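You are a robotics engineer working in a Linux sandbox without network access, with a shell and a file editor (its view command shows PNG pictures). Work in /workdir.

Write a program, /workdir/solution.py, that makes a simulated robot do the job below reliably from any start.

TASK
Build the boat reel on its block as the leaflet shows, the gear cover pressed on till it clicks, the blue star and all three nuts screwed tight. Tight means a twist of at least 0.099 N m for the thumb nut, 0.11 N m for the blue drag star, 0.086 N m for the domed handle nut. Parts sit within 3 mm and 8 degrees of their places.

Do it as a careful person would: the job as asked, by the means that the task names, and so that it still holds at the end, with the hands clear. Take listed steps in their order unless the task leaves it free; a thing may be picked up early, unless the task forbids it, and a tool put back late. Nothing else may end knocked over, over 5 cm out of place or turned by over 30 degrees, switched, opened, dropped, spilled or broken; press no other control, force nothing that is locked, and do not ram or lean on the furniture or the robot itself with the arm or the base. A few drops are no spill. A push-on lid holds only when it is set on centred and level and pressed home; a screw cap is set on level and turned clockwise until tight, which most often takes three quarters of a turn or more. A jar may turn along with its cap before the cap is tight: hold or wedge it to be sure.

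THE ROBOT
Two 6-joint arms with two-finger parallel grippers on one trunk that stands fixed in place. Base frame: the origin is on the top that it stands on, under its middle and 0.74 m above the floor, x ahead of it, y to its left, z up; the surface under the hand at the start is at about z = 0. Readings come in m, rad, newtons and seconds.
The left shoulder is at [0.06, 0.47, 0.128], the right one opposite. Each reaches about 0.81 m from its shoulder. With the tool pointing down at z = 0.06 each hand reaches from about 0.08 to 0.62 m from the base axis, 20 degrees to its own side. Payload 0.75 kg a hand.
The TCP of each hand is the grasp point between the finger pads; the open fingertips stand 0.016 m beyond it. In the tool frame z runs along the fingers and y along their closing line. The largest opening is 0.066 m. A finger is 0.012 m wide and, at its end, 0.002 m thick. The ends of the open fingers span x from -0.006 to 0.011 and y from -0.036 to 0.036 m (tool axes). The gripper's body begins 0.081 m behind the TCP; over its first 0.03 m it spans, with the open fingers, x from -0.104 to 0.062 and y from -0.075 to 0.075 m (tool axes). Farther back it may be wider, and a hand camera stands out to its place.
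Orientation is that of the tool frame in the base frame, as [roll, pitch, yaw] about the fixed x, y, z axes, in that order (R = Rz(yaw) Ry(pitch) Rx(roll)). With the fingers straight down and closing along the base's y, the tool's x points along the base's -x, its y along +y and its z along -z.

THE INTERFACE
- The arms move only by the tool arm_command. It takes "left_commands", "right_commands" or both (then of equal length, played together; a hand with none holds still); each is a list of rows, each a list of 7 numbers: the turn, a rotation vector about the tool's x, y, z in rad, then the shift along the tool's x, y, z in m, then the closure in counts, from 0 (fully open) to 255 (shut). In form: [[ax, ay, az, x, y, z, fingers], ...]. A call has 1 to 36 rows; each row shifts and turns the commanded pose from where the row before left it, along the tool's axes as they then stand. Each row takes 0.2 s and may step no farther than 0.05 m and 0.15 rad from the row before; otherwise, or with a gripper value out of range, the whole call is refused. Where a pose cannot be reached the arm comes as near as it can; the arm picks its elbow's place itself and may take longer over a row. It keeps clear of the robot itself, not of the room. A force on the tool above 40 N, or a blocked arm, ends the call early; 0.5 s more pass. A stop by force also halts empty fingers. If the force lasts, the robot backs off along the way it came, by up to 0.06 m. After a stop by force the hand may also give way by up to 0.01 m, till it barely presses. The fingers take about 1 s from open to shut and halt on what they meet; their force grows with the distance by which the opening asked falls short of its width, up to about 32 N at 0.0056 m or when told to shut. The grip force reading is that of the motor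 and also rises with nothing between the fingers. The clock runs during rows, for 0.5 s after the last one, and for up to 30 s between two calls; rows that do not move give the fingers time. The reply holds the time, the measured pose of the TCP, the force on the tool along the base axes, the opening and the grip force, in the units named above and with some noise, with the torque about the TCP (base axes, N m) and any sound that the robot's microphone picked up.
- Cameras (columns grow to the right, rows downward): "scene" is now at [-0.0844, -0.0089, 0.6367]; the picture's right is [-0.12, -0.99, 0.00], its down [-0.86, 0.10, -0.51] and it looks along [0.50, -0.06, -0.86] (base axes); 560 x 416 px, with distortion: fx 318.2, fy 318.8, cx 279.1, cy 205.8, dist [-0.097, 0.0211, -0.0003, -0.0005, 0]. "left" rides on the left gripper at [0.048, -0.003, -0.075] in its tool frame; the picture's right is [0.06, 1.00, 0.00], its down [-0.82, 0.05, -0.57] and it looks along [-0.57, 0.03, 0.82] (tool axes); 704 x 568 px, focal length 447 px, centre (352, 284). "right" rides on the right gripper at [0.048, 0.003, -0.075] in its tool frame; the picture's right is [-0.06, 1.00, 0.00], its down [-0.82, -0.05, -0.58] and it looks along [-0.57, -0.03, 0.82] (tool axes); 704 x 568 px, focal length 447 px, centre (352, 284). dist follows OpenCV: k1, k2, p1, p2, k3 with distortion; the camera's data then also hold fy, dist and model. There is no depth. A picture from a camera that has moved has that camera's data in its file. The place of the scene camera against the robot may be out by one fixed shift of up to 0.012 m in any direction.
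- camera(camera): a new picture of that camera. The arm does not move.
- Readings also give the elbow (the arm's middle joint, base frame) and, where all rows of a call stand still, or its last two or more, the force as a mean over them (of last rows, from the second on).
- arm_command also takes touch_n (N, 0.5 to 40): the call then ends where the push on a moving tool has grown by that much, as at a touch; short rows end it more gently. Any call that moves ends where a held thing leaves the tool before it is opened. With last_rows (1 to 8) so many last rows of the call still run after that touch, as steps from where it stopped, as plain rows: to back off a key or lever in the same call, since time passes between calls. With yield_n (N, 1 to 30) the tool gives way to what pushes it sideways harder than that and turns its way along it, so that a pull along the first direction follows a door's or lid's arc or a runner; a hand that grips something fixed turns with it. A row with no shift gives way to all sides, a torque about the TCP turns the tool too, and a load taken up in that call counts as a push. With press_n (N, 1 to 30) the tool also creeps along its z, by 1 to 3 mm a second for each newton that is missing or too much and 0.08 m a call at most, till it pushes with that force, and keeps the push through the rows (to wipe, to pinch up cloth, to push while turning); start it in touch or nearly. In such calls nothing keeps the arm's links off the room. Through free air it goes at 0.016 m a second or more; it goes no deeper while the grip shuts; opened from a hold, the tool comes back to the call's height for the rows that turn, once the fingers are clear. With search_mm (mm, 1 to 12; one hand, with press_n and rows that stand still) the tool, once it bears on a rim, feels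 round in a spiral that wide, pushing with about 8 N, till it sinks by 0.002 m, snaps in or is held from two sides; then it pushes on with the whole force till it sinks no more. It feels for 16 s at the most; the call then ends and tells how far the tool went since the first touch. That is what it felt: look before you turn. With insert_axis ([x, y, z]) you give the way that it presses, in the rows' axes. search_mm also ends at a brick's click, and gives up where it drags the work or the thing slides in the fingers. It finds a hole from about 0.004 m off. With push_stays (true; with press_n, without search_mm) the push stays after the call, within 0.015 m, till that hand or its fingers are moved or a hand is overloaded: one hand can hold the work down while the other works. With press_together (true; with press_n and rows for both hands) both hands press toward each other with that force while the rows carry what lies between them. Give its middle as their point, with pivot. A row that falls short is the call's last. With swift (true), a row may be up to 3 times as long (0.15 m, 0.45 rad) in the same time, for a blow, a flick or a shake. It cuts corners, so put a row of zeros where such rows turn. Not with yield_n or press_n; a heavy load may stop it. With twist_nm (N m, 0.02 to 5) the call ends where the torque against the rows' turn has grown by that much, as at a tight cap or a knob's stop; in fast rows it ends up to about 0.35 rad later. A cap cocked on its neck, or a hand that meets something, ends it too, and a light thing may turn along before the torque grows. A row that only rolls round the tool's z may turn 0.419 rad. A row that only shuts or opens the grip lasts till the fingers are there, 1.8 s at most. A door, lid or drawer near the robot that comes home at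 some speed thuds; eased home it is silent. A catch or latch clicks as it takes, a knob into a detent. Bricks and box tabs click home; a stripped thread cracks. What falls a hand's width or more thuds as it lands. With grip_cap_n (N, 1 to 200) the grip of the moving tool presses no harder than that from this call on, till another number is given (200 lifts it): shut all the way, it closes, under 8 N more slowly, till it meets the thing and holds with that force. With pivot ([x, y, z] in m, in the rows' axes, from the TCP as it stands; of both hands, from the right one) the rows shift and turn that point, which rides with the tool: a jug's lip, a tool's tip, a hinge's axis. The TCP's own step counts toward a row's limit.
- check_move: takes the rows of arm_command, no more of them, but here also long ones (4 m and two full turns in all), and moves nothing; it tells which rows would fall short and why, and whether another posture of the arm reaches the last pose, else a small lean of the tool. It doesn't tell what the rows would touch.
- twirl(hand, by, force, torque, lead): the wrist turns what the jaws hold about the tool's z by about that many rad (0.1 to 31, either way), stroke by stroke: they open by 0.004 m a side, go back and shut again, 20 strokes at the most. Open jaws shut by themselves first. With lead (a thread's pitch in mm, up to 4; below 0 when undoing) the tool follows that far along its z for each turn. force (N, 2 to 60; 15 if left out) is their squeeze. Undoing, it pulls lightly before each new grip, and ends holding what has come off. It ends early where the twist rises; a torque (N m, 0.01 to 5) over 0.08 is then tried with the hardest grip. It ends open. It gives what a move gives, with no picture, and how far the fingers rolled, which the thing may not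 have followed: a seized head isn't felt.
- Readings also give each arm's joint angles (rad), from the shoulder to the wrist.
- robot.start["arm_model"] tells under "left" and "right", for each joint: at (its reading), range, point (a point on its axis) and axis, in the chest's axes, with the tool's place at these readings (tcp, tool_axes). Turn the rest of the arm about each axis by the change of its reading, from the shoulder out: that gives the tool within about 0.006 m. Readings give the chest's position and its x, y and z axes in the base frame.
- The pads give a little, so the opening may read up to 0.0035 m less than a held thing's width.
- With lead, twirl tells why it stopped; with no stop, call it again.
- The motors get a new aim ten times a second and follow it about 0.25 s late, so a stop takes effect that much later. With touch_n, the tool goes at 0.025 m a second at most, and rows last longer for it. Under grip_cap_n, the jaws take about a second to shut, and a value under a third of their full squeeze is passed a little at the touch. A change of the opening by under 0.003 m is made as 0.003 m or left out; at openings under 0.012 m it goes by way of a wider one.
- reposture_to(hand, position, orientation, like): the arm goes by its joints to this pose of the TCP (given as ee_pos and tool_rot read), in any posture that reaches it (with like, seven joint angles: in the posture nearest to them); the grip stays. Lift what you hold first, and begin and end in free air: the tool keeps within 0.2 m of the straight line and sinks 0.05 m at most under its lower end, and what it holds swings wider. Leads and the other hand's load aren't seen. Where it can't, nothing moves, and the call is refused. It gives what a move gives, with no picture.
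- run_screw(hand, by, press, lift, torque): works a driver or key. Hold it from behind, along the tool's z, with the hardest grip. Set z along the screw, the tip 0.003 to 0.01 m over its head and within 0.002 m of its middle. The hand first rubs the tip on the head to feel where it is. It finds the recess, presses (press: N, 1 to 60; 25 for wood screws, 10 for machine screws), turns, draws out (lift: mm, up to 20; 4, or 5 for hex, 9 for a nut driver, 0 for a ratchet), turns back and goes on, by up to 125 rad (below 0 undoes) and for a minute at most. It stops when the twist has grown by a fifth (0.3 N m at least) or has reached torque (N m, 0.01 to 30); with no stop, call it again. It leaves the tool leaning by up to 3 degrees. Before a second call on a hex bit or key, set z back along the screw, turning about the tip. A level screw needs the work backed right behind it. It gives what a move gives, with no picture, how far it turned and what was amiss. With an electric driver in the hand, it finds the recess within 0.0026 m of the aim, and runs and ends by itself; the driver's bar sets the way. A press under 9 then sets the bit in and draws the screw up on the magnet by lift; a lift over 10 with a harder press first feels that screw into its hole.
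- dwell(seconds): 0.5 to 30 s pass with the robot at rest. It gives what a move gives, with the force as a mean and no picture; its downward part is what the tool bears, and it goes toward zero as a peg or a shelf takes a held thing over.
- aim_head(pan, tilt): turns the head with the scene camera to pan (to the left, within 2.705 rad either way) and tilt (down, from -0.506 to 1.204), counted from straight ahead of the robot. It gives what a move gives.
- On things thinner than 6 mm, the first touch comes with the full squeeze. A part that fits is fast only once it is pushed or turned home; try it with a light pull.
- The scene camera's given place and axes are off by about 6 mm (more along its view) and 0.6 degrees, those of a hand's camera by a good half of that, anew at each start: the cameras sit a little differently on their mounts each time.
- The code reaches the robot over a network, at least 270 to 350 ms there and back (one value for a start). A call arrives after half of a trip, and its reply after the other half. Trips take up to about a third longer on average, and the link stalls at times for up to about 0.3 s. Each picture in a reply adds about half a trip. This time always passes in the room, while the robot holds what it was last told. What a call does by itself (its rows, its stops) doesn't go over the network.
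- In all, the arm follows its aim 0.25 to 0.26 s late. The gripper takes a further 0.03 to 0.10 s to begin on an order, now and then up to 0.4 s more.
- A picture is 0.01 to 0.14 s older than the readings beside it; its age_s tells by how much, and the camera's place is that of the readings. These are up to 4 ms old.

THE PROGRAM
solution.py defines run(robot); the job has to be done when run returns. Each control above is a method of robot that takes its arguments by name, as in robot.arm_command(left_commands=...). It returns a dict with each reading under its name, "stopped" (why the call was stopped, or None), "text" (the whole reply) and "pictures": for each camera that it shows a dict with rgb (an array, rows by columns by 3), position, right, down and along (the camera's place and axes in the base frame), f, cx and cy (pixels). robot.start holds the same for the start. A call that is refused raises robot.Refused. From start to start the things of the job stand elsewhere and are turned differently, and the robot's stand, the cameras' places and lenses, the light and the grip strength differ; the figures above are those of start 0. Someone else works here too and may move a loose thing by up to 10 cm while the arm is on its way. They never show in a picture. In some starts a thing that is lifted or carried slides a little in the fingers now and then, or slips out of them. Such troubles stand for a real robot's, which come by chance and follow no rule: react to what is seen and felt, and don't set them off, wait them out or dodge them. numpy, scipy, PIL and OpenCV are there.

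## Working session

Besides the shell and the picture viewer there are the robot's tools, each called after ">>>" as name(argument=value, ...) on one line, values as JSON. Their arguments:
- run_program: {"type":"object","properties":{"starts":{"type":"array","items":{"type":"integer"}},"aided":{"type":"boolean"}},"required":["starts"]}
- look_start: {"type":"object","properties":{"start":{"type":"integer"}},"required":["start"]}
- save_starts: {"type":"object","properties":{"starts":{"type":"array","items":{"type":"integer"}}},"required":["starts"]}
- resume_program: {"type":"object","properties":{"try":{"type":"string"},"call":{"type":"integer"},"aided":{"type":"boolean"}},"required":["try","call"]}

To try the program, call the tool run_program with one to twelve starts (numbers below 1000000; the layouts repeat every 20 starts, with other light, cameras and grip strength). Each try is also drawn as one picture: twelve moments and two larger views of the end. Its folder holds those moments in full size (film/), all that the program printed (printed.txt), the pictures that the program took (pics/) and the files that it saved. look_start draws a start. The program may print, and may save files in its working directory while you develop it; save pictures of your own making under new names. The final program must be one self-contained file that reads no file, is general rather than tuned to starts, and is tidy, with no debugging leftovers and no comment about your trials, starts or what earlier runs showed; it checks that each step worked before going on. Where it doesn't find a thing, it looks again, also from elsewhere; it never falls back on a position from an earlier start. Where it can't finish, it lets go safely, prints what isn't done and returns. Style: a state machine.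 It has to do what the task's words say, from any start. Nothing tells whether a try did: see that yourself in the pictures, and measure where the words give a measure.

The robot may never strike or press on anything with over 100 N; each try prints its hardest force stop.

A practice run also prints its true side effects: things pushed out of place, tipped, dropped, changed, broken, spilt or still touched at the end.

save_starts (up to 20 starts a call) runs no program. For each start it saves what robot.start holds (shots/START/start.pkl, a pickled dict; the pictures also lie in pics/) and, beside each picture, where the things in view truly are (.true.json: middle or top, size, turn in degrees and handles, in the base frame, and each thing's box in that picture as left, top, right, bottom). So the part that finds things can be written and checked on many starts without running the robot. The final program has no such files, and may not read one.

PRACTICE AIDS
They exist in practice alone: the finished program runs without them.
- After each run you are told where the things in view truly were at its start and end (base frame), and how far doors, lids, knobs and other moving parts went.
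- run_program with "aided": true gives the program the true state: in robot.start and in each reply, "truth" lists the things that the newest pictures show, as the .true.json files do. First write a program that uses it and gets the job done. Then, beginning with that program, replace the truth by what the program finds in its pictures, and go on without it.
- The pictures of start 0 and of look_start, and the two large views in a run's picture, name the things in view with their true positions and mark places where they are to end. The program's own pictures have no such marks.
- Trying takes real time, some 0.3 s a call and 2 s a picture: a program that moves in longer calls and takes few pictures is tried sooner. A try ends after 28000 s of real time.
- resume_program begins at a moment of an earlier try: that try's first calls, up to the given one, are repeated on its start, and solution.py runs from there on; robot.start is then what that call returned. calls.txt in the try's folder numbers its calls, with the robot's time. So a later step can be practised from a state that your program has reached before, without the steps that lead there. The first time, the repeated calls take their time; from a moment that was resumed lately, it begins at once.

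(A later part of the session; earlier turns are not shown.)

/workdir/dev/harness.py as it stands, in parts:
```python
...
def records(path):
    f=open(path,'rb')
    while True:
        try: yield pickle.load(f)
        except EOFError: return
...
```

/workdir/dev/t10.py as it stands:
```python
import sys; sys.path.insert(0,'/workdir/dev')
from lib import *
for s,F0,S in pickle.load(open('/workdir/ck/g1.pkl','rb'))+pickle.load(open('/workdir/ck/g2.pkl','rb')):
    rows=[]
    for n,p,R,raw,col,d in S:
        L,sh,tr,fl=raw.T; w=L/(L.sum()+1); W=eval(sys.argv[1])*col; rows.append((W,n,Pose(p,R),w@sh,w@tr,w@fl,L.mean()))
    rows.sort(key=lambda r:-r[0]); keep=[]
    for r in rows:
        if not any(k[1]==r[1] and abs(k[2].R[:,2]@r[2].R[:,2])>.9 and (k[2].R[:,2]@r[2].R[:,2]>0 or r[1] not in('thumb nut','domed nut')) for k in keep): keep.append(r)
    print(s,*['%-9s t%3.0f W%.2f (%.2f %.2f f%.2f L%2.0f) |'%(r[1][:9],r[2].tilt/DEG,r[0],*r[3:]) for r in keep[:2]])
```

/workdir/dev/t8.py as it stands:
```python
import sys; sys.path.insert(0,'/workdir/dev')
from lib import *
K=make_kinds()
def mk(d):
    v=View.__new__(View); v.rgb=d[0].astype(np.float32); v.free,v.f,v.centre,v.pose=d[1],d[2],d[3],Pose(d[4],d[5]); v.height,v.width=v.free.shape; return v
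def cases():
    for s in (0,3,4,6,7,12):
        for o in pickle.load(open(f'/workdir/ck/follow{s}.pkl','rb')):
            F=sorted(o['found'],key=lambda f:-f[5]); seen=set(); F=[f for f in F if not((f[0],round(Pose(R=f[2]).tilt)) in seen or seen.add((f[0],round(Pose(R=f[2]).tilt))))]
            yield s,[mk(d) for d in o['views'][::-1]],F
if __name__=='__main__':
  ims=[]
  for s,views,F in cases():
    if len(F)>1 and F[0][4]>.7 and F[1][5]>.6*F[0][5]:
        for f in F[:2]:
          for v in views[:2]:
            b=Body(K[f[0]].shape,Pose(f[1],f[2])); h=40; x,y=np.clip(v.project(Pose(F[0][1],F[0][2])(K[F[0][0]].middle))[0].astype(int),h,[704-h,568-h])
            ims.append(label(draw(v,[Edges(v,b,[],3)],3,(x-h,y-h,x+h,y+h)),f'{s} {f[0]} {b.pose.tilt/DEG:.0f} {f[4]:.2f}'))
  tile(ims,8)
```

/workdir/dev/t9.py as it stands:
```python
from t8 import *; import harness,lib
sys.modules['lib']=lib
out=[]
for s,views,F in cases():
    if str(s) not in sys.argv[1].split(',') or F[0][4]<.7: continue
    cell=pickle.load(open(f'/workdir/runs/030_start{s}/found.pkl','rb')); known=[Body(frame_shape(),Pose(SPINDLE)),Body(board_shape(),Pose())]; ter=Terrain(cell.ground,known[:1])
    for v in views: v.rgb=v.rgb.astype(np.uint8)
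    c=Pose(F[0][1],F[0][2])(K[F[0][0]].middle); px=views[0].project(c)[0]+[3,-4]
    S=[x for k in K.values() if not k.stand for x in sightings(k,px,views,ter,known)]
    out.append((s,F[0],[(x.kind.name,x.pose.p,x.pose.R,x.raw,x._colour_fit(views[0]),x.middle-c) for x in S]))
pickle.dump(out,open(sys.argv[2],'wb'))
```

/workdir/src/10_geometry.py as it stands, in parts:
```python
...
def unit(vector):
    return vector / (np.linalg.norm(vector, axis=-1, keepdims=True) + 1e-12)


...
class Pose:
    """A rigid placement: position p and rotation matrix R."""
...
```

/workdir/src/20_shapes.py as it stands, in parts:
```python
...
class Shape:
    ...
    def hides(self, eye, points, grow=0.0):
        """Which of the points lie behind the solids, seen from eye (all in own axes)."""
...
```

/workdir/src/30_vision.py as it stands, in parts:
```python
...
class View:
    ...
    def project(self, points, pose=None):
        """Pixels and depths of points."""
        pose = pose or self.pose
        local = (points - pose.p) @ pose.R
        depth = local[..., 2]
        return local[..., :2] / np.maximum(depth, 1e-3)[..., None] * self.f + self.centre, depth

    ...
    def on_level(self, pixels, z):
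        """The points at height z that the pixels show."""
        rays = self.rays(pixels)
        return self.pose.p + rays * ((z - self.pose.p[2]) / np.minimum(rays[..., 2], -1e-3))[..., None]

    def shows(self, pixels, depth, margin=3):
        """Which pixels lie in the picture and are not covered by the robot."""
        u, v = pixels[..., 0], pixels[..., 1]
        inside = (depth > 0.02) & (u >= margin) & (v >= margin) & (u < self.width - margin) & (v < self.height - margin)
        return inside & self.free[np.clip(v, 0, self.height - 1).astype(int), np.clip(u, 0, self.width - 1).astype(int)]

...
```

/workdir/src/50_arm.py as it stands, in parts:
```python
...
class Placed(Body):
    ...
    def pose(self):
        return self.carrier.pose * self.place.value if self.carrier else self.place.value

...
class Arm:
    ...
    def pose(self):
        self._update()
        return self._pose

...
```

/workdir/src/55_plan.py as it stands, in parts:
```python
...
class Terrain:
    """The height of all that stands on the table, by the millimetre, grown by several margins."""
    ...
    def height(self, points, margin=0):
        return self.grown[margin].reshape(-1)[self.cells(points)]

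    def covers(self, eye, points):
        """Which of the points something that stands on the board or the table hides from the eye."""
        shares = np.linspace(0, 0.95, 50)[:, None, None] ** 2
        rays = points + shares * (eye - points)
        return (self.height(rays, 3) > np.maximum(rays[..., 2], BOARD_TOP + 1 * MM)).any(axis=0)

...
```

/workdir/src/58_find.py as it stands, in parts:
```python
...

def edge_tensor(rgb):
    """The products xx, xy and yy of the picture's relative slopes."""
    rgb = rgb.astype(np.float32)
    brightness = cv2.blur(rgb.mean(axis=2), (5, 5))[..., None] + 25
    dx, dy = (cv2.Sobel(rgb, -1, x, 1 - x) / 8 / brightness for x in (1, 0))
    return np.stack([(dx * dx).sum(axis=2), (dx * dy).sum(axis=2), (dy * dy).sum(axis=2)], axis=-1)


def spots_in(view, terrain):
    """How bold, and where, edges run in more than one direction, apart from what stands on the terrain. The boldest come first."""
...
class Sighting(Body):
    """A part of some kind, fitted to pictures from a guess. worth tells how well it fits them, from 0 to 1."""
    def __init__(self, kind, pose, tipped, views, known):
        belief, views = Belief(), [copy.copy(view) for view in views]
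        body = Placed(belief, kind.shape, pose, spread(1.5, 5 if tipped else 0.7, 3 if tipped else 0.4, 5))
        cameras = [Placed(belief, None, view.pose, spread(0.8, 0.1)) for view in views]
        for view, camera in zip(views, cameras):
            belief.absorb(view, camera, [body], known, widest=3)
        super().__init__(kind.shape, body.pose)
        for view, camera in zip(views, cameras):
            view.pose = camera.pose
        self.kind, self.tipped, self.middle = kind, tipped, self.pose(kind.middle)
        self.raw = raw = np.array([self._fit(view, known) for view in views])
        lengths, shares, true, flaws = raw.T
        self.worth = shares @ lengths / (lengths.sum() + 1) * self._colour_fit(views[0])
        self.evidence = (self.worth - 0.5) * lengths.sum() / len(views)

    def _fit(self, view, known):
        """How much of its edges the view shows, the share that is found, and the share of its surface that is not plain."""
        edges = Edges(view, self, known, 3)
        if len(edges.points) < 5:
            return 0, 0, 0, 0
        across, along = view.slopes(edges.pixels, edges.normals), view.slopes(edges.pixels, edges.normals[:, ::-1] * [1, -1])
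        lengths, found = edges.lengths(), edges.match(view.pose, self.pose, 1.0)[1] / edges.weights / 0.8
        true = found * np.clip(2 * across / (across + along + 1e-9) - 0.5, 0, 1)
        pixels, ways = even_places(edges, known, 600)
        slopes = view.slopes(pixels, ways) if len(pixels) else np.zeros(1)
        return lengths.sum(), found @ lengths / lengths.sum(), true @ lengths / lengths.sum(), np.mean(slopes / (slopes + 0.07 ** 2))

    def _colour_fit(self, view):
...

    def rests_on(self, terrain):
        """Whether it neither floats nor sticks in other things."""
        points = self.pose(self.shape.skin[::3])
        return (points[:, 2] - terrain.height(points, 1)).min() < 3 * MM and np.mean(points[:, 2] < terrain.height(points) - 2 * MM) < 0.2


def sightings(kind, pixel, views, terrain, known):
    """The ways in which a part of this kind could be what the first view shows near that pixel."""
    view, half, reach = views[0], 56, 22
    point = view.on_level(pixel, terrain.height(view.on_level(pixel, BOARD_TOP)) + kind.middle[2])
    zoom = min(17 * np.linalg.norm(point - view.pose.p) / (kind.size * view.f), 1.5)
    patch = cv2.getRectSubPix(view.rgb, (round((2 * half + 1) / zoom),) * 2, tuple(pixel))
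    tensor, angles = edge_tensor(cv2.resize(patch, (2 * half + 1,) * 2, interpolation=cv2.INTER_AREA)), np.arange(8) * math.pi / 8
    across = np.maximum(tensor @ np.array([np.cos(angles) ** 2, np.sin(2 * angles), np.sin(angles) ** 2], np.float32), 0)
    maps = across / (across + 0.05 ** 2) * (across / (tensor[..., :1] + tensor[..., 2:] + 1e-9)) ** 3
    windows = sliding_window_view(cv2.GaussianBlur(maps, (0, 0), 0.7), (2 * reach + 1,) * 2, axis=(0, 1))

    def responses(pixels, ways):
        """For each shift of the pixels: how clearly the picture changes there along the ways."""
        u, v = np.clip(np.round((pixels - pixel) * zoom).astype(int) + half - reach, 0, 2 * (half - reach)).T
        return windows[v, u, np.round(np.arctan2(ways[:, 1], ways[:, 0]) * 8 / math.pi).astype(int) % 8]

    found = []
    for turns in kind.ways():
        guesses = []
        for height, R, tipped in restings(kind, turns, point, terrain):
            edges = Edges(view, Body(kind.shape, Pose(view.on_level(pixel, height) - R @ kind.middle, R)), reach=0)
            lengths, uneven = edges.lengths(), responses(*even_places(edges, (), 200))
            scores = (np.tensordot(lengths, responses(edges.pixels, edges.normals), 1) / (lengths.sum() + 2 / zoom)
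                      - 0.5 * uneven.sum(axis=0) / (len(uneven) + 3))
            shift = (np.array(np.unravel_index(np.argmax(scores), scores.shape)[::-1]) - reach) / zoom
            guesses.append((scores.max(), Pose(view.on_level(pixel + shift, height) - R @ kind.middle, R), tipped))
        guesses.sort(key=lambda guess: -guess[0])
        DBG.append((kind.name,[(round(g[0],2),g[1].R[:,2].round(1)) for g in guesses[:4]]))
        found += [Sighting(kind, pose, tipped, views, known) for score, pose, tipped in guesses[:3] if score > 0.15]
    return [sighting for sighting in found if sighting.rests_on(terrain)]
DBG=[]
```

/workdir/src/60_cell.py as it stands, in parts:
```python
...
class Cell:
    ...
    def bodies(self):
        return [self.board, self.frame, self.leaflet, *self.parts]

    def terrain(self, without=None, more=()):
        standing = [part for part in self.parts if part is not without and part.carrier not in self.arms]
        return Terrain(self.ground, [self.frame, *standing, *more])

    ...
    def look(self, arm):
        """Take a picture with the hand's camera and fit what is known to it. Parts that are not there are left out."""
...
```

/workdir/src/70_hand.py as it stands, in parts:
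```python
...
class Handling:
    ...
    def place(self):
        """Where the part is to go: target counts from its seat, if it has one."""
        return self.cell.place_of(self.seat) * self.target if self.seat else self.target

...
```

View /workdir/pics/m.png

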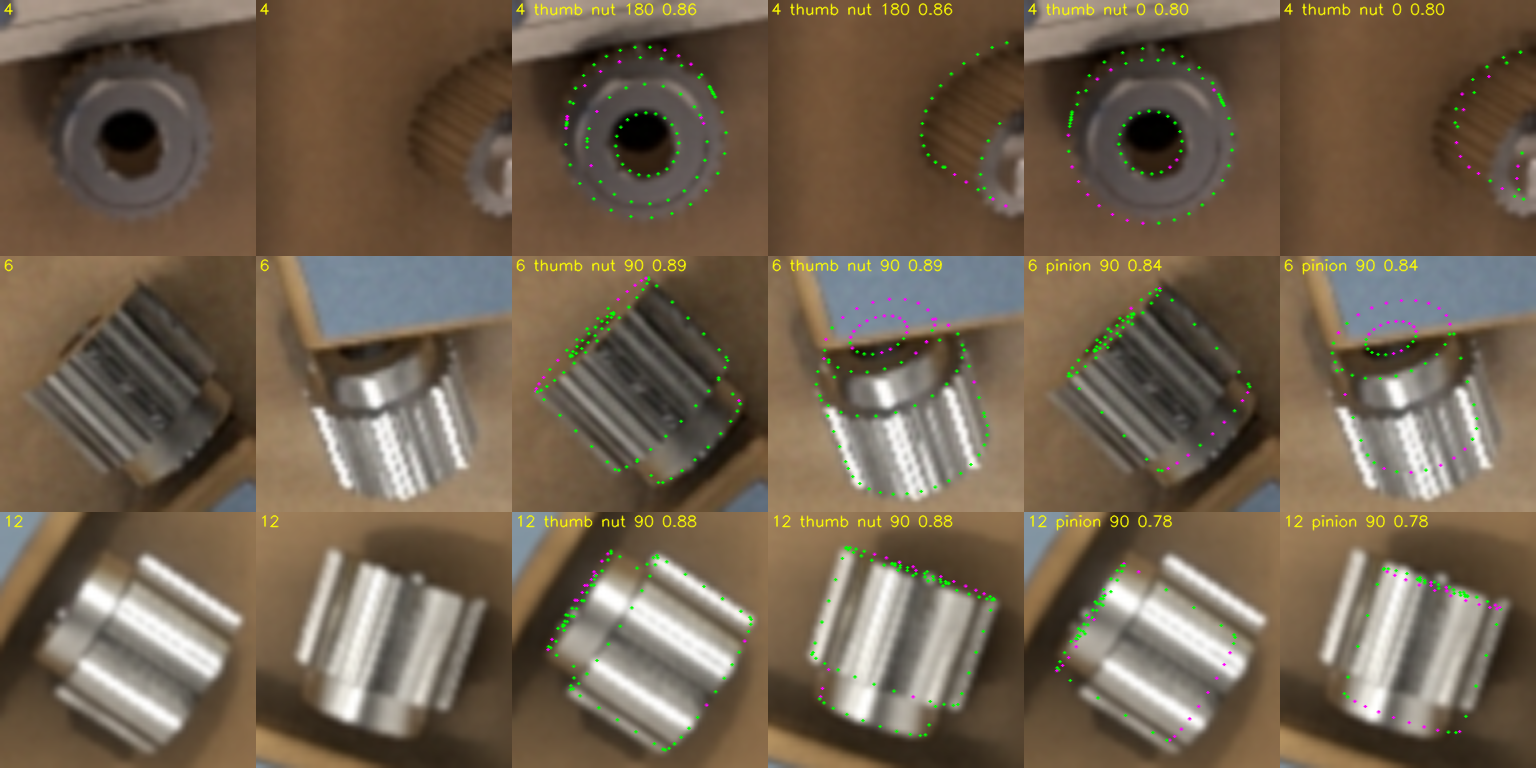

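```bash
cd /workdir/dev; (python t9.py 0,3,4 ../ck/g1.pkl & python t9.py 6,7,12 ../ck/g2.pkl; wait); python t10.py "w@(0.5*sh+0.5*tr-0.25*fl)"
```

```text
0 pinion    t  0 W0.70 (0.84 0.63 f0.15 L17) | thumb nut t180 W0.49 (0.66 0.53 f0.43 L37) |
0 gear cove t 21 W0.92 (0.96 0.95 f0.14 L103) | thumb nut t  0 W0.40 (0.52 0.41 f0.24 L35) |
0 domed nut t  0 W0.74 (0.93 0.75 f0.39 L24) | sleeve    t  1 W0.47 (0.66 0.60 f0.61 L35) |
0 sleeve    t  0 W0.82 (0.94 0.92 f0.43 L19) | domed nut t  0 W0.58 (0.72 0.67 f0.47 L13) |
0 sleeve    t 90 W0.33 (0.43 0.31 f0.16 L20) | sleeve    t 90 W0.31 (0.40 0.29 f0.14 L18) |
0 thumb nut t  0 W0.84 (0.87 0.85 f0.07 L26) | thumb nut t 90 W0.48 (0.60 0.52 f0.33 L25) |
0 thumb nut t  0 W0.85 (0.88 0.84 f0.05 L34) | thumb nut t 90 W0.44 (0.57 0.48 f0.33 L30) |
0 spool     t  1 W0.80 (0.84 0.83 f0.15 L38) | thumb nut t 90 W0.41 (0.47 0.38 f0.07 L18) |
3 pinion    t  0 W0.71 (0.81 0.67 f0.14 L15) | pinion    t 90 W0.42 (0.62 0.52 f0.61 L12) |
3 sleeve    t  0 W0.87 (0.94 0.93 f0.25 L27) | sleeve    t 90 W0.48 (0.60 0.56 f0.40 L22) |
3 domed nut t  0 W0.74 (0.94 0.80 f0.53 L19) | sleeve    t  0 W0.55 (0.72 0.68 f0.58 L24) |
3 thumb nut t  0 W0.91 (0.96 0.94 f0.13 L29) | thumb nut t179 W0.57 (0.68 0.65 f0.38 L35) |
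3 spool     t  0 W0.91 (0.93 0.92 f0.09 L69) | pinion    t 90 W0.27 (0.30 0.25 f0.03 L11) |
3 gear cove t 14 W0.93 (0.96 0.95 f0.09 L99) | thumb nut t180 W0.44 (0.64 0.48 f0.50 L31) |
4 domed nut t  0 W0.76 (0.94 0.79 f0.43 L23) | sleeve    t  0 W0.47 (0.64 0.59 f0.60 L32) |
4 sleeve    t  0 W0.87 (0.95 0.94 f0.28 L31) | domed nut t  0 W0.43 (0.60 0.53 f0.56 L23) |
4 pinion    t  0 W0.67 (0.84 0.59 f0.19 L14) | pinion    t 90 W0.47 (0.66 0.53 f0.50 L12) |
4 thumb nut t180 W0.70 (0.86 0.81 f0.55 L27) | thumb nut t  0 W0.69 (0.80 0.70 f0.27 L21) |
4 spool     t  1 W0.90 (0.93 0.92 f0.10 L75) | pinion    t 90 W0.33 (0.40 0.30 f0.09 L14) |
4 gear cove t 25 W0.90 (0.94 0.91 f0.12 L85) | thumb nut t179 W0.52 (0.64 0.50 f0.18 L26) |
4 thumb nut t  0 W0.85 (0.89 0.87 f0.12 L26) | thumb nut t180 W0.54 (0.64 0.59 f0.31 L30) |
6 pinion    t  1 W0.68 (0.85 0.62 f0.24 L16) | thumb nut t179 W0.44 (0.64 0.51 f0.52 L36) |
6 spool     t  0 W0.89 (0.94 0.92 f0.13 L70) | thumb nut t 91 W0.31 (0.40 0.28 f0.10 L28) |
6 thumb nut t  0 W0.86 (0.89 0.84 f0.05 L35) | thumb nut t 90 W0.48 (0.60 0.49 f0.29 L27) |
6 domed nut t  0 W0.76 (0.93 0.81 f0.41 L10) | domed nut t 90 W0.53 (0.66 0.49 f0.18 L 9) |
6 sleeve    t  0 W0.83 (0.93 0.92 f0.37 L33) | domed nut t 90 W0.48 (0.59 0.49 f0.24 L19) |
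6 gear cove t 16 W0.76 (0.80 0.79 f0.12 L88) | domed nut t  1 W0.56 (0.65 0.63 f0.34 L17) |
6 thumb nut t 90 W0.71 (0.89 0.72 f0.37 L24) | pinion    t 90 W0.67 (0.84 0.66 f0.32 L11) |
7 domed nut t  0 W0.77 (0.90 0.88 f0.49 L17) | domed nut t 90 W0.58 (0.70 0.60 f0.27 L16) |
7 pinion    t  0 W0.65 (0.83 0.61 f0.27 L14) | pinion    t 90 W0.43 (0.62 0.51 f0.52 L11) |
7 spool     t  0 W0.90 (0.93 0.93 f0.12 L72) | pinion    t 90 W0.38 (0.45 0.37 f0.12 L14) |
7 thumb nut t  0 W0.84 (0.89 0.84 f0.10 L35) | thumb nut t179 W0.55 (0.68 0.61 f0.38 L42) |
7 thumb nut t  0 W0.88 (0.89 0.87 f0.03 L32) | thumb nut t180 W0.54 (0.63 0.60 f0.31 L40) |
7 gear cove t 18 W0.90 (0.94 0.93 f0.13 L73) | sleeve    t  1 W0.59 (0.63 0.59 f0.11 L17) |
7 sleeve    t 90 W0.83 (0.88 0.81 f0.03 L17) | domed nut t 90 W0.72 (0.83 0.77 f0.34 L16) |
12 sleeve    t  0 W0.88 (0.94 0.93 f0.20 L39) | domed nut t 90 W0.55 (0.61 0.53 f0.09 L20) |
12 pinion    t  0 W0.66 (0.81 0.62 f0.24 L16) | thumb nut t178 W0.45 (0.65 0.53 f0.53 L35) |
12 sleeve    t 90 W0.34 (0.42 0.31 f0.10 L25) | domed nut t  0 W0.29 (0.33 0.27 f0.05 L28) |
12 thumb nut t 90 W0.78 (0.88 0.71 f0.08 L25) | pinion    t 90 W0.65 (0.78 0.64 f0.23 L12) |
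12 thumb nut t  0 W0.82 (0.84 0.83 f0.05 L36) | thumb nut t180 W0.46 (0.53 0.50 f0.20 L42) |
12 spool     t  0 W0.87 (0.90 0.89 f0.09 L69) | thumb nut t 90 W0.37 (0.44 0.36 f0.12 L22) |
12 domed nut t  0 W0.70 (0.83 0.79 f0.42 L27) | domed nut t 90 W0.47 (0.62 0.55 f0.47 L24) |
12 gear cove t 21 W0.93 (0.98 0.95 f0.13 L62) | thumb nut t179 W0.50 (0.62 0.52 f0.22 L22) |
```

```bash
cd /workdir; python - <<'E'
p='src/58_find.py'; s=open(p).read()
s=s.replace('''        self.raw = raw = np.array([self._fit(view, known) for view in views])
        lengths, shares, true, flaws = raw.T
        self.worth = shares @ lengths / (lengths.sum() + 1) * self._colour_fit(views[0])
        self.evidence = (self.worth - 0.5) * lengths.sum() / len(views)
''','''        lengths, marks = np.array([self._fit(view, known) for view in views]).T
        self.worth = marks @ lengths / (lengths.sum() + 1) * self._colour_fit(views[0])
        self.evidence = (self.worth - FAINT) * lengths.sum() / len(views)
''')
s=s.replace('''        """How much of its edges the view shows, the share that is found, and the share of its surface that is not plain."""''','''        """How much of its edges the view shows, and a mark for how clearly they are there with an even surface between."""''')
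s=s.replace("return 0, 0, 0, 0","return 0, 0")
s=s.replace("        true = found * np.clip(2 * across / (across + along + 1e-9) - 0.5, 0, 1)\n","        found *= np.clip(across / (across + along + 1e-9) + 0.25, 0.5, 1)\n")
s=s.replace("return lengths.sum(), found @ lengths / lengths.sum(), true @ lengths / lengths.sum(), np.mean(slopes / (slopes + 0.07 ** 2))","return lengths.sum(), found @ lengths / lengths.sum() - 0.25 * np.mean(slopes / (slopes + 0.07 ** 2))")
s=s.replace("        DBG.append((kind.name,[(round(g[0],2),g[1].R[:,2].round(1)) for g in guesses[:4]]))\n","").replace("DBG=[]\n","")
s=s.replace("def edge_tensor(rgb):","LIKELY, FAINT = 0.6, 0.45\n\n\ndef edge_tensor(rgb):")
s=s.replace('''    def rests_on(self''','''    def differs(self, other):
        """Whether the other is another kind of part, or one that points another way."""
        along = self.pose.R[:, 2] @ other.pose.R[:, 2]
        return other.kind is not self.kind or (abs(along) if self.kind.two_ended else along) < 0.8

    def rests_on(self''')
s=s.replace("for score, pose, tipped in guesses[:3] if score > 0.15]","for score, pose, tipped in guesses[:4] if score > 0.22]")
open(p,'w').write(s)
E
cat > src/65_search.py <<'E'
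# ---------------------------------------------------------------- searching the table

FAR, NEAR = 0.27, 0.175


def clear_best(found):
    """The best of the sightings at one place, if it is good and no different one comes near it."""
    best = max(found, key=lambda sighting: sighting.evidence, default=None)
    if best and best.worth > LIKELY and all(other.evidence < 0.55 * best.evidence for other in found if best.differs(other)):
        return best
    return None


class Search:
    """Looks for the parts that are missing: where they are expected, then wherever something stands out."""

    def __init__(self, cell, near=None, thorough=False):
        self.cell, self.near, self.thorough, self.terrain = cell, near, thorough, cell.terrain()
        self.views, self.seen, self.leads, self.places, self.examined = [], [], [], [], []
        x, y = np.meshgrid(np.arange(-0.32, 0.24, 0.01), np.arange(-0.46, 0.461, 0.01), indexing="ij")
        self.grid = np.stack([x, y, 0 * x], axis=-1)
        self.grid[..., 2] = np.minimum(self.terrain.height(self.grid), BOARD_TOP) + 8 * MM
        self.chances = self.chance(self.grid)

    def chance(self, points):
        """How likely a part is to lie at the points."""
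        chance = np.exp(-np.linalg.norm(np.maximum(np.abs(points[..., :2]) - BOARD_HALF - 0.05, 0), axis=-1) / 0.04)
        if self.near is not None:
            chance += 20 * np.exp(-np.sum((points - self.near)[..., :2] ** 2, axis=-1) / (2 * 0.07 ** 2))
        return chance * (self.terrain.height(points) < 0.17) * (self.cell.base.inv()(points)[..., 0] > -0.04)

    def chosen(self):
        """The sightings that account best for the missing parts, one at each place."""
        options = [[max((s for s in found if s.kind is kind and s.worth > LIKELY), key=lambda s: s.evidence, default=None)
                    for kind in self.cell.missing] for found in self.places]
        values = np.array([[s.evidence if s else 0 for s in row] for row in options]).reshape(-1, len(self.cell.missing))
        values *= values > 0.5 * values.max(axis=1, keepdims=True)
        return [options[i][j] for i, j in zip(*linear_sum_assignment(-values)) if values[i, j] > 0]

    def note(self, found, views):
        """Keep the sightings at one place, and see what stands out beside it."""
        if any(sighting.worth > LIKELY for sighting in found):
            self.places.append(found)
            self.terrain = self.cell.terrain(more=self.chosen())
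            self.leads += [(bold, point, view) for view in views for bold, _, point in self.spots(view)[:12]]

    def study(self, view):
        """Note which places a picture shows, and what in it is worth a closer look."""
        shown = np.linalg.norm(self.grid - view.pose.p, axis=-1) < 0.35
        for shift in ((8, 0, 0), (-8, 0, 0), (0, 8, 0), (0, -8, 0)):
            shown &= view.shows(*view.project(self.grid + np.array(shift) * MM))
        self.seen.append((view.pose.p, shown))
        self.leads += [(bold, point, view) for bold, _, point in self.spots(view)[:12]]
        self.views = self.views[-11:] + [view]

    def unseen(self):
        """For each place of the grid, the chance that a part lies there and has not been in view."""
        chances = self.chances.copy()
        for eye, shown in self.seen:
            chances[shown] *= np.where(self.terrain.covers(eye, self.grid[shown]), 1, 0.03)
        return chances

    def spots(self, view):
        """Boldness, pixel and place of what stands out. A thorough search looks on top of known things as well."""
        spots = spots_in(view, Terrain(self.cell.ground, []) if self.thorough else self.terrain)
        return [(bold, pixel, view.on_level(pixel, self.terrain.height(view.on_level(pixel, BOARD_TOP)) * 0.5 + BOARD_TOP))
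                for bold, pixel in spots]

    def peek(self, point, distance, shun=()):
        view = self.cell.peek(point, distance, self.terrain, [view.pose.p for view in shun])
        if view:
            self.study(view)
        return view

    def expect(self, kind, poses):
        """See whether a part is at one of these poses, which lie close together."""
        point, known = poses[0](kind.middle), self.cell.bodies()
        around = point + kind.size / 2 * np.vstack([np.eye(3), -np.eye(3)])
        views = sorted((view for view in self.views if view.shows(*view.project(around)).all()),
                       key=lambda view: np.linalg.norm(view.pose.p - point))[:2]
        for peeks in range(3):
            found = [Sighting(kind, pose, False, views, known) for pose in poses if len(views) == 2]
            if clear_best(found) or peeks == 2:
                return self.note(found, [])
            views = [view for view in [self.peek(point, NEAR, views[:1])] if view] + views[:1]

    def follow(self, point, source):
        """Look closely at a place, from several sides if need be."""
        views, found, known = [source], [], [*self.cell.bodies(), *self.chosen()]
        taken = [best.kind for best in map(clear_best, self.places) if best]
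        kinds = [kind for kind in dict.fromkeys(self.cell.missing) if taken.count(kind) < self.cell.missing.count(kind)]
        aim, best = point, None
        for _ in range(3):
            view = self.peek(aim, NEAR, views)
            if not view:
                break
            views.insert(0, view)
            found = [Sighting(old.kind, old.pose, old.tipped, views[:3], known) for old in found if old.worth > FAINT]
            pixels = [pixel for _, pixel, place in self.spots(view) if np.linalg.norm((place - aim)[:2]) < 0.025]
            for pixel in pixels[:3]:
                if not clear_best(found):
                    found += [sighting for kind in kinds for sighting in sightings(kind, pixel, views[:3], self.terrain, known)]
                best = max(found, key=lambda sighting: sighting.evidence, default=None)
                found = [sighting for sighting in found if np.linalg.norm(sighting.middle - best.middle) < best.kind.size]
            if not best or best.worth < FAINT or clear_best(found):
                break
            aim = best.middle
        self.examined.append((point, 4 * MM if clear_best(found) else 12 * MM))
        self.note(found, views)

    def next_lead(self, least):
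        """The best lead of at least that boldness that nothing accounts for yet."""
        chosen, here = self.chosen(), self.cell.working.pose.p

        def is_open(point, view):
            beyond = point + 0.03 * unit(point - view.pose.p)
            return (self.chance(point) > 0.03 and all(np.linalg.norm((point - place)[:2]) > reach for place, reach in self.examined)
                    and not any(sighting.hides(view.pose.p, beyond[None], 3 * MM)[0] for sighting in chosen))

        self.leads = [lead for lead in self.leads if is_open(*lead[1:])]
        return max((lead for lead in self.leads if lead[0] > least), default=None,
                   key=lambda lead: lead[0] - 0.5 * np.linalg.norm(lead[1] - here) + 0.02 * self.chance(lead[1]))

    def run(self):
        """Go on till all missing parts are found or nothing is left to look at, and take in what is found."""
        for _ in range(60):
            if len(self.chosen()) == len(self.cell.missing):
                break
            lead = self.next_lead(0.09)
            if not lead:
                unseen = self.unseen()
                around = cv2.GaussianBlur(unseen, (0, 0), 4, borderType=cv2.BORDER_CONSTANT)
                if around.max() > 0.04:
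                    point = self.grid[np.unravel_index(np.argmax(around * unseen ** 0.1), around.shape)]
                    self.chances[np.linalg.norm(self.grid - point, axis=-1) < 0.025] *= 0.3
                    self.peek(point, FAR, self.views)
                    continue
                lead = self.next_lead(0.05)
            if not lead:
                break
            self.follow(*lead[1:])
        for sighting in self.chosen():
            self.cell.add(sighting)
E
grep -n "proof\|stroke\|gripped" runs/027*/log.txt | cut -c1-170 | tail -42; ls runs | tail -15
```

```text
runs/027_start13/log.txt:29:  stroke 4.17: t=290 gap 14.0 Mz 0.01 Fz -2 part [-0.01 -0.16  6.16] tilt 0.1 yaw 121.0 tip [-0.01 -0.52 11.08] 
runs/027_start13/log.txt:30:  gripped: t=305 gap 14.0 Mz -0.04 Fz -1 part [-0.12 -0.42  6.19] tilt 0.7 yaw 121.0 tip [ 1.13  0.8  10.55] 
runs/027_start13/log.txt:31:  stroke 4.89: t=314 gap 14.3 Mz 0.04 Fz 1 part [-0.12 -0.43  5.41] tilt 0.7 yaw -159.3 tip [-0.95  1.29  9.5 ] 
runs/027_start13/log.txt:32:  gripped: t=330 gap 14.6 Mz -0.01 Fz -1 part [-0.12 -0.42  5.46] tilt 0.6 yaw -159.3 tip [ 0.63  0.63 10.31] 
runs/027_start13/log.txt:33:  stroke 4.89: t=339 gap 14.3 Mz 0.04 Fz -0 part [-0.12 -0.43  4.68] tilt 0.6 yaw -79.7 tip [-0.71  0.74  8.79] 
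runs/027_start13/log.txt:34:  gripped: t=354 gap 14.6 Mz -0.01 Fz 0 part [-0.11 -0.54  4.88] tilt 0.5 yaw -79.6 tip [0.48 0.36 9.16] 
runs/027_start13/log.txt:35:  stroke 4.89: t=364 gap 14.3 Mz 0.04 Fz 0 part [-0.11 -0.55  4.11] tilt 0.5 yaw 0.4 tip [-1.05  1.2   7.94] 
runs/027_start13/log.txt:36:  gripped: t=378 gap 14.3 Mz 0.01 Fz -0 part [-0.19 -0.51  4.26] tilt 0.2 yaw 0.5 tip [0.47 0.24 8.28] 
runs/027_start13/log.txt:37:  stroke 4.89: t=387 gap 14.3 Mz 0.06 Fz 2 part [-0.18 -0.51  3.48] tilt 0.2 yaw 80.1 tip [-0.56  0.67  7.39] 
runs/027_start13/log.txt:38:  gripped: t=401 gap 14.6 Mz 0.01 Fz 0 part [-0.16 -0.56  3.66] tilt 0.3 yaw 80.2 tip [0.24 0.14 6.59] 
runs/027_start13/log.txt:39:  stroke 4.89: t=414 gap 14.3 Mz -0.02 Fz -2 part [-0.16 -0.56  2.88] tilt 0.3 yaw 159.9 tip [-0.64  0.52  5.81] 
runs/027_start13/log.txt:40:  gripped: t=433 gap 14.6 Mz -0.05 Fz 1 part [-0.21 -0.57  2.88] tilt 0.2 yaw 159.8 tip [0.43 0.18 7.55] 
runs/027_start13/log.txt:41:  stroke 4.89: t=442 gap 14.0 Mz 0.08 Fz 2 part [-0.2  -0.57  2.1 ] tilt 0.2 yaw -120.2 tip [-0.06 -0.48  6.64] 
runs/027_start13/log.txt:42:  gripped: t=456 gap 14.6 Mz -0.02 Fz 1 part [-0.26 -0.64  2.15] tilt 0.4 yaw -119.8 tip [0.56 0.45 6.64] 
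runs/027_start13/log.txt:43:  stroke 4.89: t=465 gap 14.3 Mz 0.06 Fz -0 part [-0.26 -0.64  1.37] tilt 0.4 yaw -40.0 tip [-0.51  0.56  5.8 ] 
runs/027_start13/log.txt:44:  gripped: t=480 gap 14.6 Mz -0.03 Fz -1 part [-0.25 -0.68  1.54] tilt 0.3 yaw -40.2 tip [-0.08 -0.12  5.82] 
runs/027_start13/log.txt:45:  stroke 1.10: t=483 gap 14.0 Mz -0.06 Fz -0 part [-0.25 -0.68  1.37] tilt 0.3 yaw -103.4 tip [-0.3  -0.22  6.17] stopped in row 9 (left hand)
runs/027_start13/log.txt:46:  proof: t=486 gap 14.0 Mz 0.15 Fz -4 part [-0.25 -0.68  1.37] tilt 0.3 yaw -103.4 tip [-0.38 -0.19  6.17] 
runs/027_start13/log.txt:47:  proof: t=489 gap 14.0 Mz 0.10 Fz -5 part [-0.25 -0.68  1.37] tilt 0.3 yaw -103.4 tip [-0.54 -0.18  6.29] 
runs/027_start13/log.txt:48:  proof: t=491 gap 14.0 Mz 0.12 Fz -6 part [-0.25 -0.68  1.37] tilt 0.3 yaw -103.4 tip [-0.71 -0.18  6.33] 
runs/027_start13/log.txt:49:  proof: t=494 gap 14.0 Mz 0.16 Fz -7 part [-0.25 -0.68  1.37] tilt 0.3 yaw -103.4 tip [-0.82 -0.06  6.33] 
runs/027_start13/log.txt:60:  stroke 4.02: t=560 gap 14.6 Mz 0.04 Fz -2 part [-0.49 -0.09  6.88] tilt 0.0 yaw 129.6 tip [-1.78  0.88  9.14] 
runs/027_start13/log.txt:61:  gripped: t=576 gap 15.1 Mz 0.00 Fz 0 part [-0.23 -0.24  6.53] tilt 0.2 yaw 129.6 tip [-0.22  0.4  11.06] 
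runs/027_start13/log.txt:62:  stroke 4.89: t=590 gap 14.3 Mz 0.00 Fz 1 part [-0.24 -0.24  5.75] tilt 0.2 yaw -150.5 tip [-0.35 -0.19 11.35] 
runs/027_start13/log.txt:63:  gripped: t=604 gap 15.1 Mz -0.02 Fz -1 part [-0.14 -0.33  5.84] tilt 0.4 yaw -150.5 tip [-0.2   0.31  9.1 ] 
runs/027_start13/log.txt:64:  stroke 4.88: t=614 gap 14.3 Mz 0.04 Fz 1 part [-0.14 -0.33  5.06] tilt 0.4 yaw -70.3 tip [-0.22  0.1   9.42] 
runs/027_start13/log.txt:65:  gripped: t=629 gap 14.8 Mz 0.01 Fz 1 part [-0.09 -0.34  5.04] tilt 0.4 yaw -70.5 tip [-0.16  0.59  9.75] 
runs/027_start13/log.txt:66:  stroke 4.89: t=643 gap 14.3 Mz 0.00 Fz -5 part [-0.1  -0.34  4.27] tilt 0.4 yaw 9.5 tip [-0.53  0.01  9.8 ] 
runs/027_start13/log.txt:67:  gripped: t=657 gap 14.3 Mz -0.07 Fz 2 part [ 0.04 -0.25  4.12] tilt 0.2 yaw 9.5 tip [-0.37 -0.34  8.89] 
runs/027_start13/log.txt:68:  stroke 4.88: t=669 gap 14.3 Mz 0.00 Fz -2 part [ 0.04 -0.24  3.35] tilt 0.2 yaw 89.7 tip [-0.27 -0.29  8.96] 
runs/027_start13/log.txt:69:  gripped: t=684 gap 14.8 Mz 0.05 Fz 0 part [ 0.03 -0.2   3.34] tilt 0.5 yaw 89.6 tip [0.25 0.97 7.62] 
runs/027_start13/log.txt:70:  stroke 4.89: t=696 gap 14.6 Mz 0.04 Fz -3 part [ 0.03 -0.19  2.56] tilt 0.5 yaw 169.7 tip [-1.01  0.72  8.03] 
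runs/027_start13/log.txt:71:  gripped: t=711 gap 14.8 Mz 0.01 Fz -0 part [-0.01 -0.27  2.82] tilt 0.6 yaw 169.8 tip [0.18 0.48 7.29] 
runs/027_start13/log.txt:72:  stroke 4.89: t=722 gap 14.3 Mz 0.01 Fz -2 part [-0.01 -0.26  2.04] tilt 0.6 yaw -110.3 tip [-0.19 -0.08  7.63] 
runs/027_start13/log.txt:73:  gripped: t=737 gap 14.6 Mz -0.07 Fz 0 part [-0.07 -0.28  2.11] tilt 0.7 yaw -110.6 tip [0.13 0.57 6.85] 
runs/027_start13/log.txt:74:  stroke 4.88: t=751 gap 14.3 Mz 0.01 Fz -1 part [-0.07 -0.27  1.33] tilt 0.7 yaw -30.3 tip [-0.44 -0.15  7.18] 
runs/027_start13/log.txt:75:  gripped: t=766 gap 14.6 Mz 0.00 Fz 0 part [-0.09 -0.37  1.33] tilt 0.4 yaw -30.2 tip [0.15 0.87 5.93] 
runs/027_start13/log.txt:76:  stroke 0.89: t=770 gap 14.0 Mz -0.06 Fz 1 part [-0.09 -0.37  1.18] tilt 0.4 yaw -80.9 tip [ 0.36 -0.48  5.67] stopped in row 7 (left hand): 
runs/027_start13/log.txt:77:  proof: t=772 gap 14.0 Mz 0.08 Fz -6 part [-0.09 -0.37  1.18] tilt 0.4 yaw -80.9 tip [ 0.26 -0.48  5.69] 
runs/027_start13/log.txt:78:  proof: t=775 gap 14.0 Mz 0.07 Fz -4 part [-0.09 -0.37  1.18] tilt 0.4 yaw -80.9 tip [ 0.26 -0.5   5.71] 
runs/027_start13/log.txt:79:  proof: t=778 gap 14.0 Mz 0.10 Fz -5 part [-0.09 -0.37  1.18] tilt 0.4 yaw -80.9 tip [ 0.18 -0.5   5.82] 
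runs/027_start13/log.txt:80:  proof: t=780 gap 14.3 Mz 0.11 Fz -7 part [-0.09 -0.37  1.18] tilt 0.4 yaw -80.9 tip [ 0.16 -0.54  5.85] 
029_start12
029_start14
029_start19
029_start2
029_start3
029_start4
029_start6
029_start7
029_start8
030_start0
030_start12
030_start3
030_start4
030_start6
030_start7
```

```bash
cd /workdir/dev; cat > t12.py <<'E'
from lib import *; import harness
for run in ('027_start13','027_start11'):
  try: L=[l for l in harness.records(f'/workdir/runs/{run}/rec.pkl') if l[0] in('arm_command','reposture_to')]
  except Exception as e: print(e); continue
  pose=lambda r,s:Pose(r[s+'_ee_pos'],Rotation.from_euler('xyz',r[s+'_tool_rot']).as_matrix())
  aim={}; 
  for n,(name,kw,r) in enumerate(L):
    s=kw.get('hand') or ('left' if 'left_commands' in kw else 'right')
    if name=='reposture_to': aim[s]=Pose(kw['position'],Rotation.from_euler('xyz',kw['orientation']).as_matrix()); known=True; last=pose(r,s); continue
    for row in kw[s+'_commands']: aim[s]=aim[s]*Pose(row[3:6],rot(row[:3]))
    now=pose(r,s)
    if r['stopped'] or 'press_n' in kw:
        print(run,n,'EVENT',(r['stopped'] or 'press')[:50],'offset before',off); aim[s]=now; known=False
    else:
        d=((aim[s].p-now.p)*1e3).round(1)
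        if known and r[s+'_finger_gap']>0 : off=d
        elif np.linalg.norm(now.p-last.p)>.015: print('    later offset (if aim=read)',d,'moved',((now.p-last.p)*1e3).round())
    last=now
E
python t12.py | cut -c1-150 | head -40
```

```text
027_start13 144 EVENT stopped in row 9 (left hand): the torque grew by t offset before [ 0.1 -1.9 13.1]
    later offset (if aim=read) [ 0.8  0.2 10.8] moved [ 1. -1. 34.]
027_start13 226 EVENT stopped in row 7 (left hand): the torque grew by t offset before [-0.4 -1.9 10.5]
    later offset (if aim=read) [-0.4  0.3  8.8] moved [ 2. -1. 39.]
027_start13 339 EVENT press offset before [1.6 1.2 4.9]
027_start13 340 EVENT press offset before [1.6 1.2 4.9]
027_start13 341 EVENT press offset before [1.6 1.2 4.9]
027_start11 36 EVENT press offset before [ 0.7 -0.7  7.6]
    later offset (if aim=read) [ 0.5 -2.2 17.4] moved [ 1. -2. 29.]
027_start11 145 EVENT stopped in row 8 (left hand): the torque grew by t offset before [ 2.6 -1.8 16.2]
    later offset (if aim=read) [ 0.9 -0.3 10.8] moved [ 1. -1. 37.]
027_start11 230 EVENT stopped in row 10 (left hand): the torque grew by  offset before [ 2.  -2.8  6.8]
    later offset (if aim=read) [ 1.2 -0.2 10.2] moved [ 1. -1. 37.]
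027_start11 265 EVENT stopped in row 2 (left hand): it sank and bears ag offset before [-0.7 -0.7  6.5]
    later offset (if aim=read) [-0.6 -0.4 12.2] moved [ 0. -2. 39.]
027_start11 373 EVENT press offset before [ 0.3 -0.4  1.8]
027_start11 374 EVENT press offset before [ 0.3 -0.4  1.8]
027_start11 375 EVENT press offset before [ 0.3 -0.4  1.8]
027_start11 467 EVENT stopped in row 26 (right hand): the torque grew by offset before [ 0.7 -0.9 14.3]
    later offset (if aim=read) [ 0.2  0.4 10. ] moved [-0.  0. 38.]
027_start11 497 EVENT stopped in row 2 (right hand): it sank and bears a offset before [-0.6 -0.5  8.5]
    later offset (if aim=read) [-0.3  0.5  8.8] moved [ 0.  1. 38.]
027_start11 582 EVENT stopped in row 30 (right hand): the torque grew by offset before [-0.8  2.6  6.8]
    later offset (if aim=read) [-0.5  0.2  7.5] moved [-0.  1. 40.]
```

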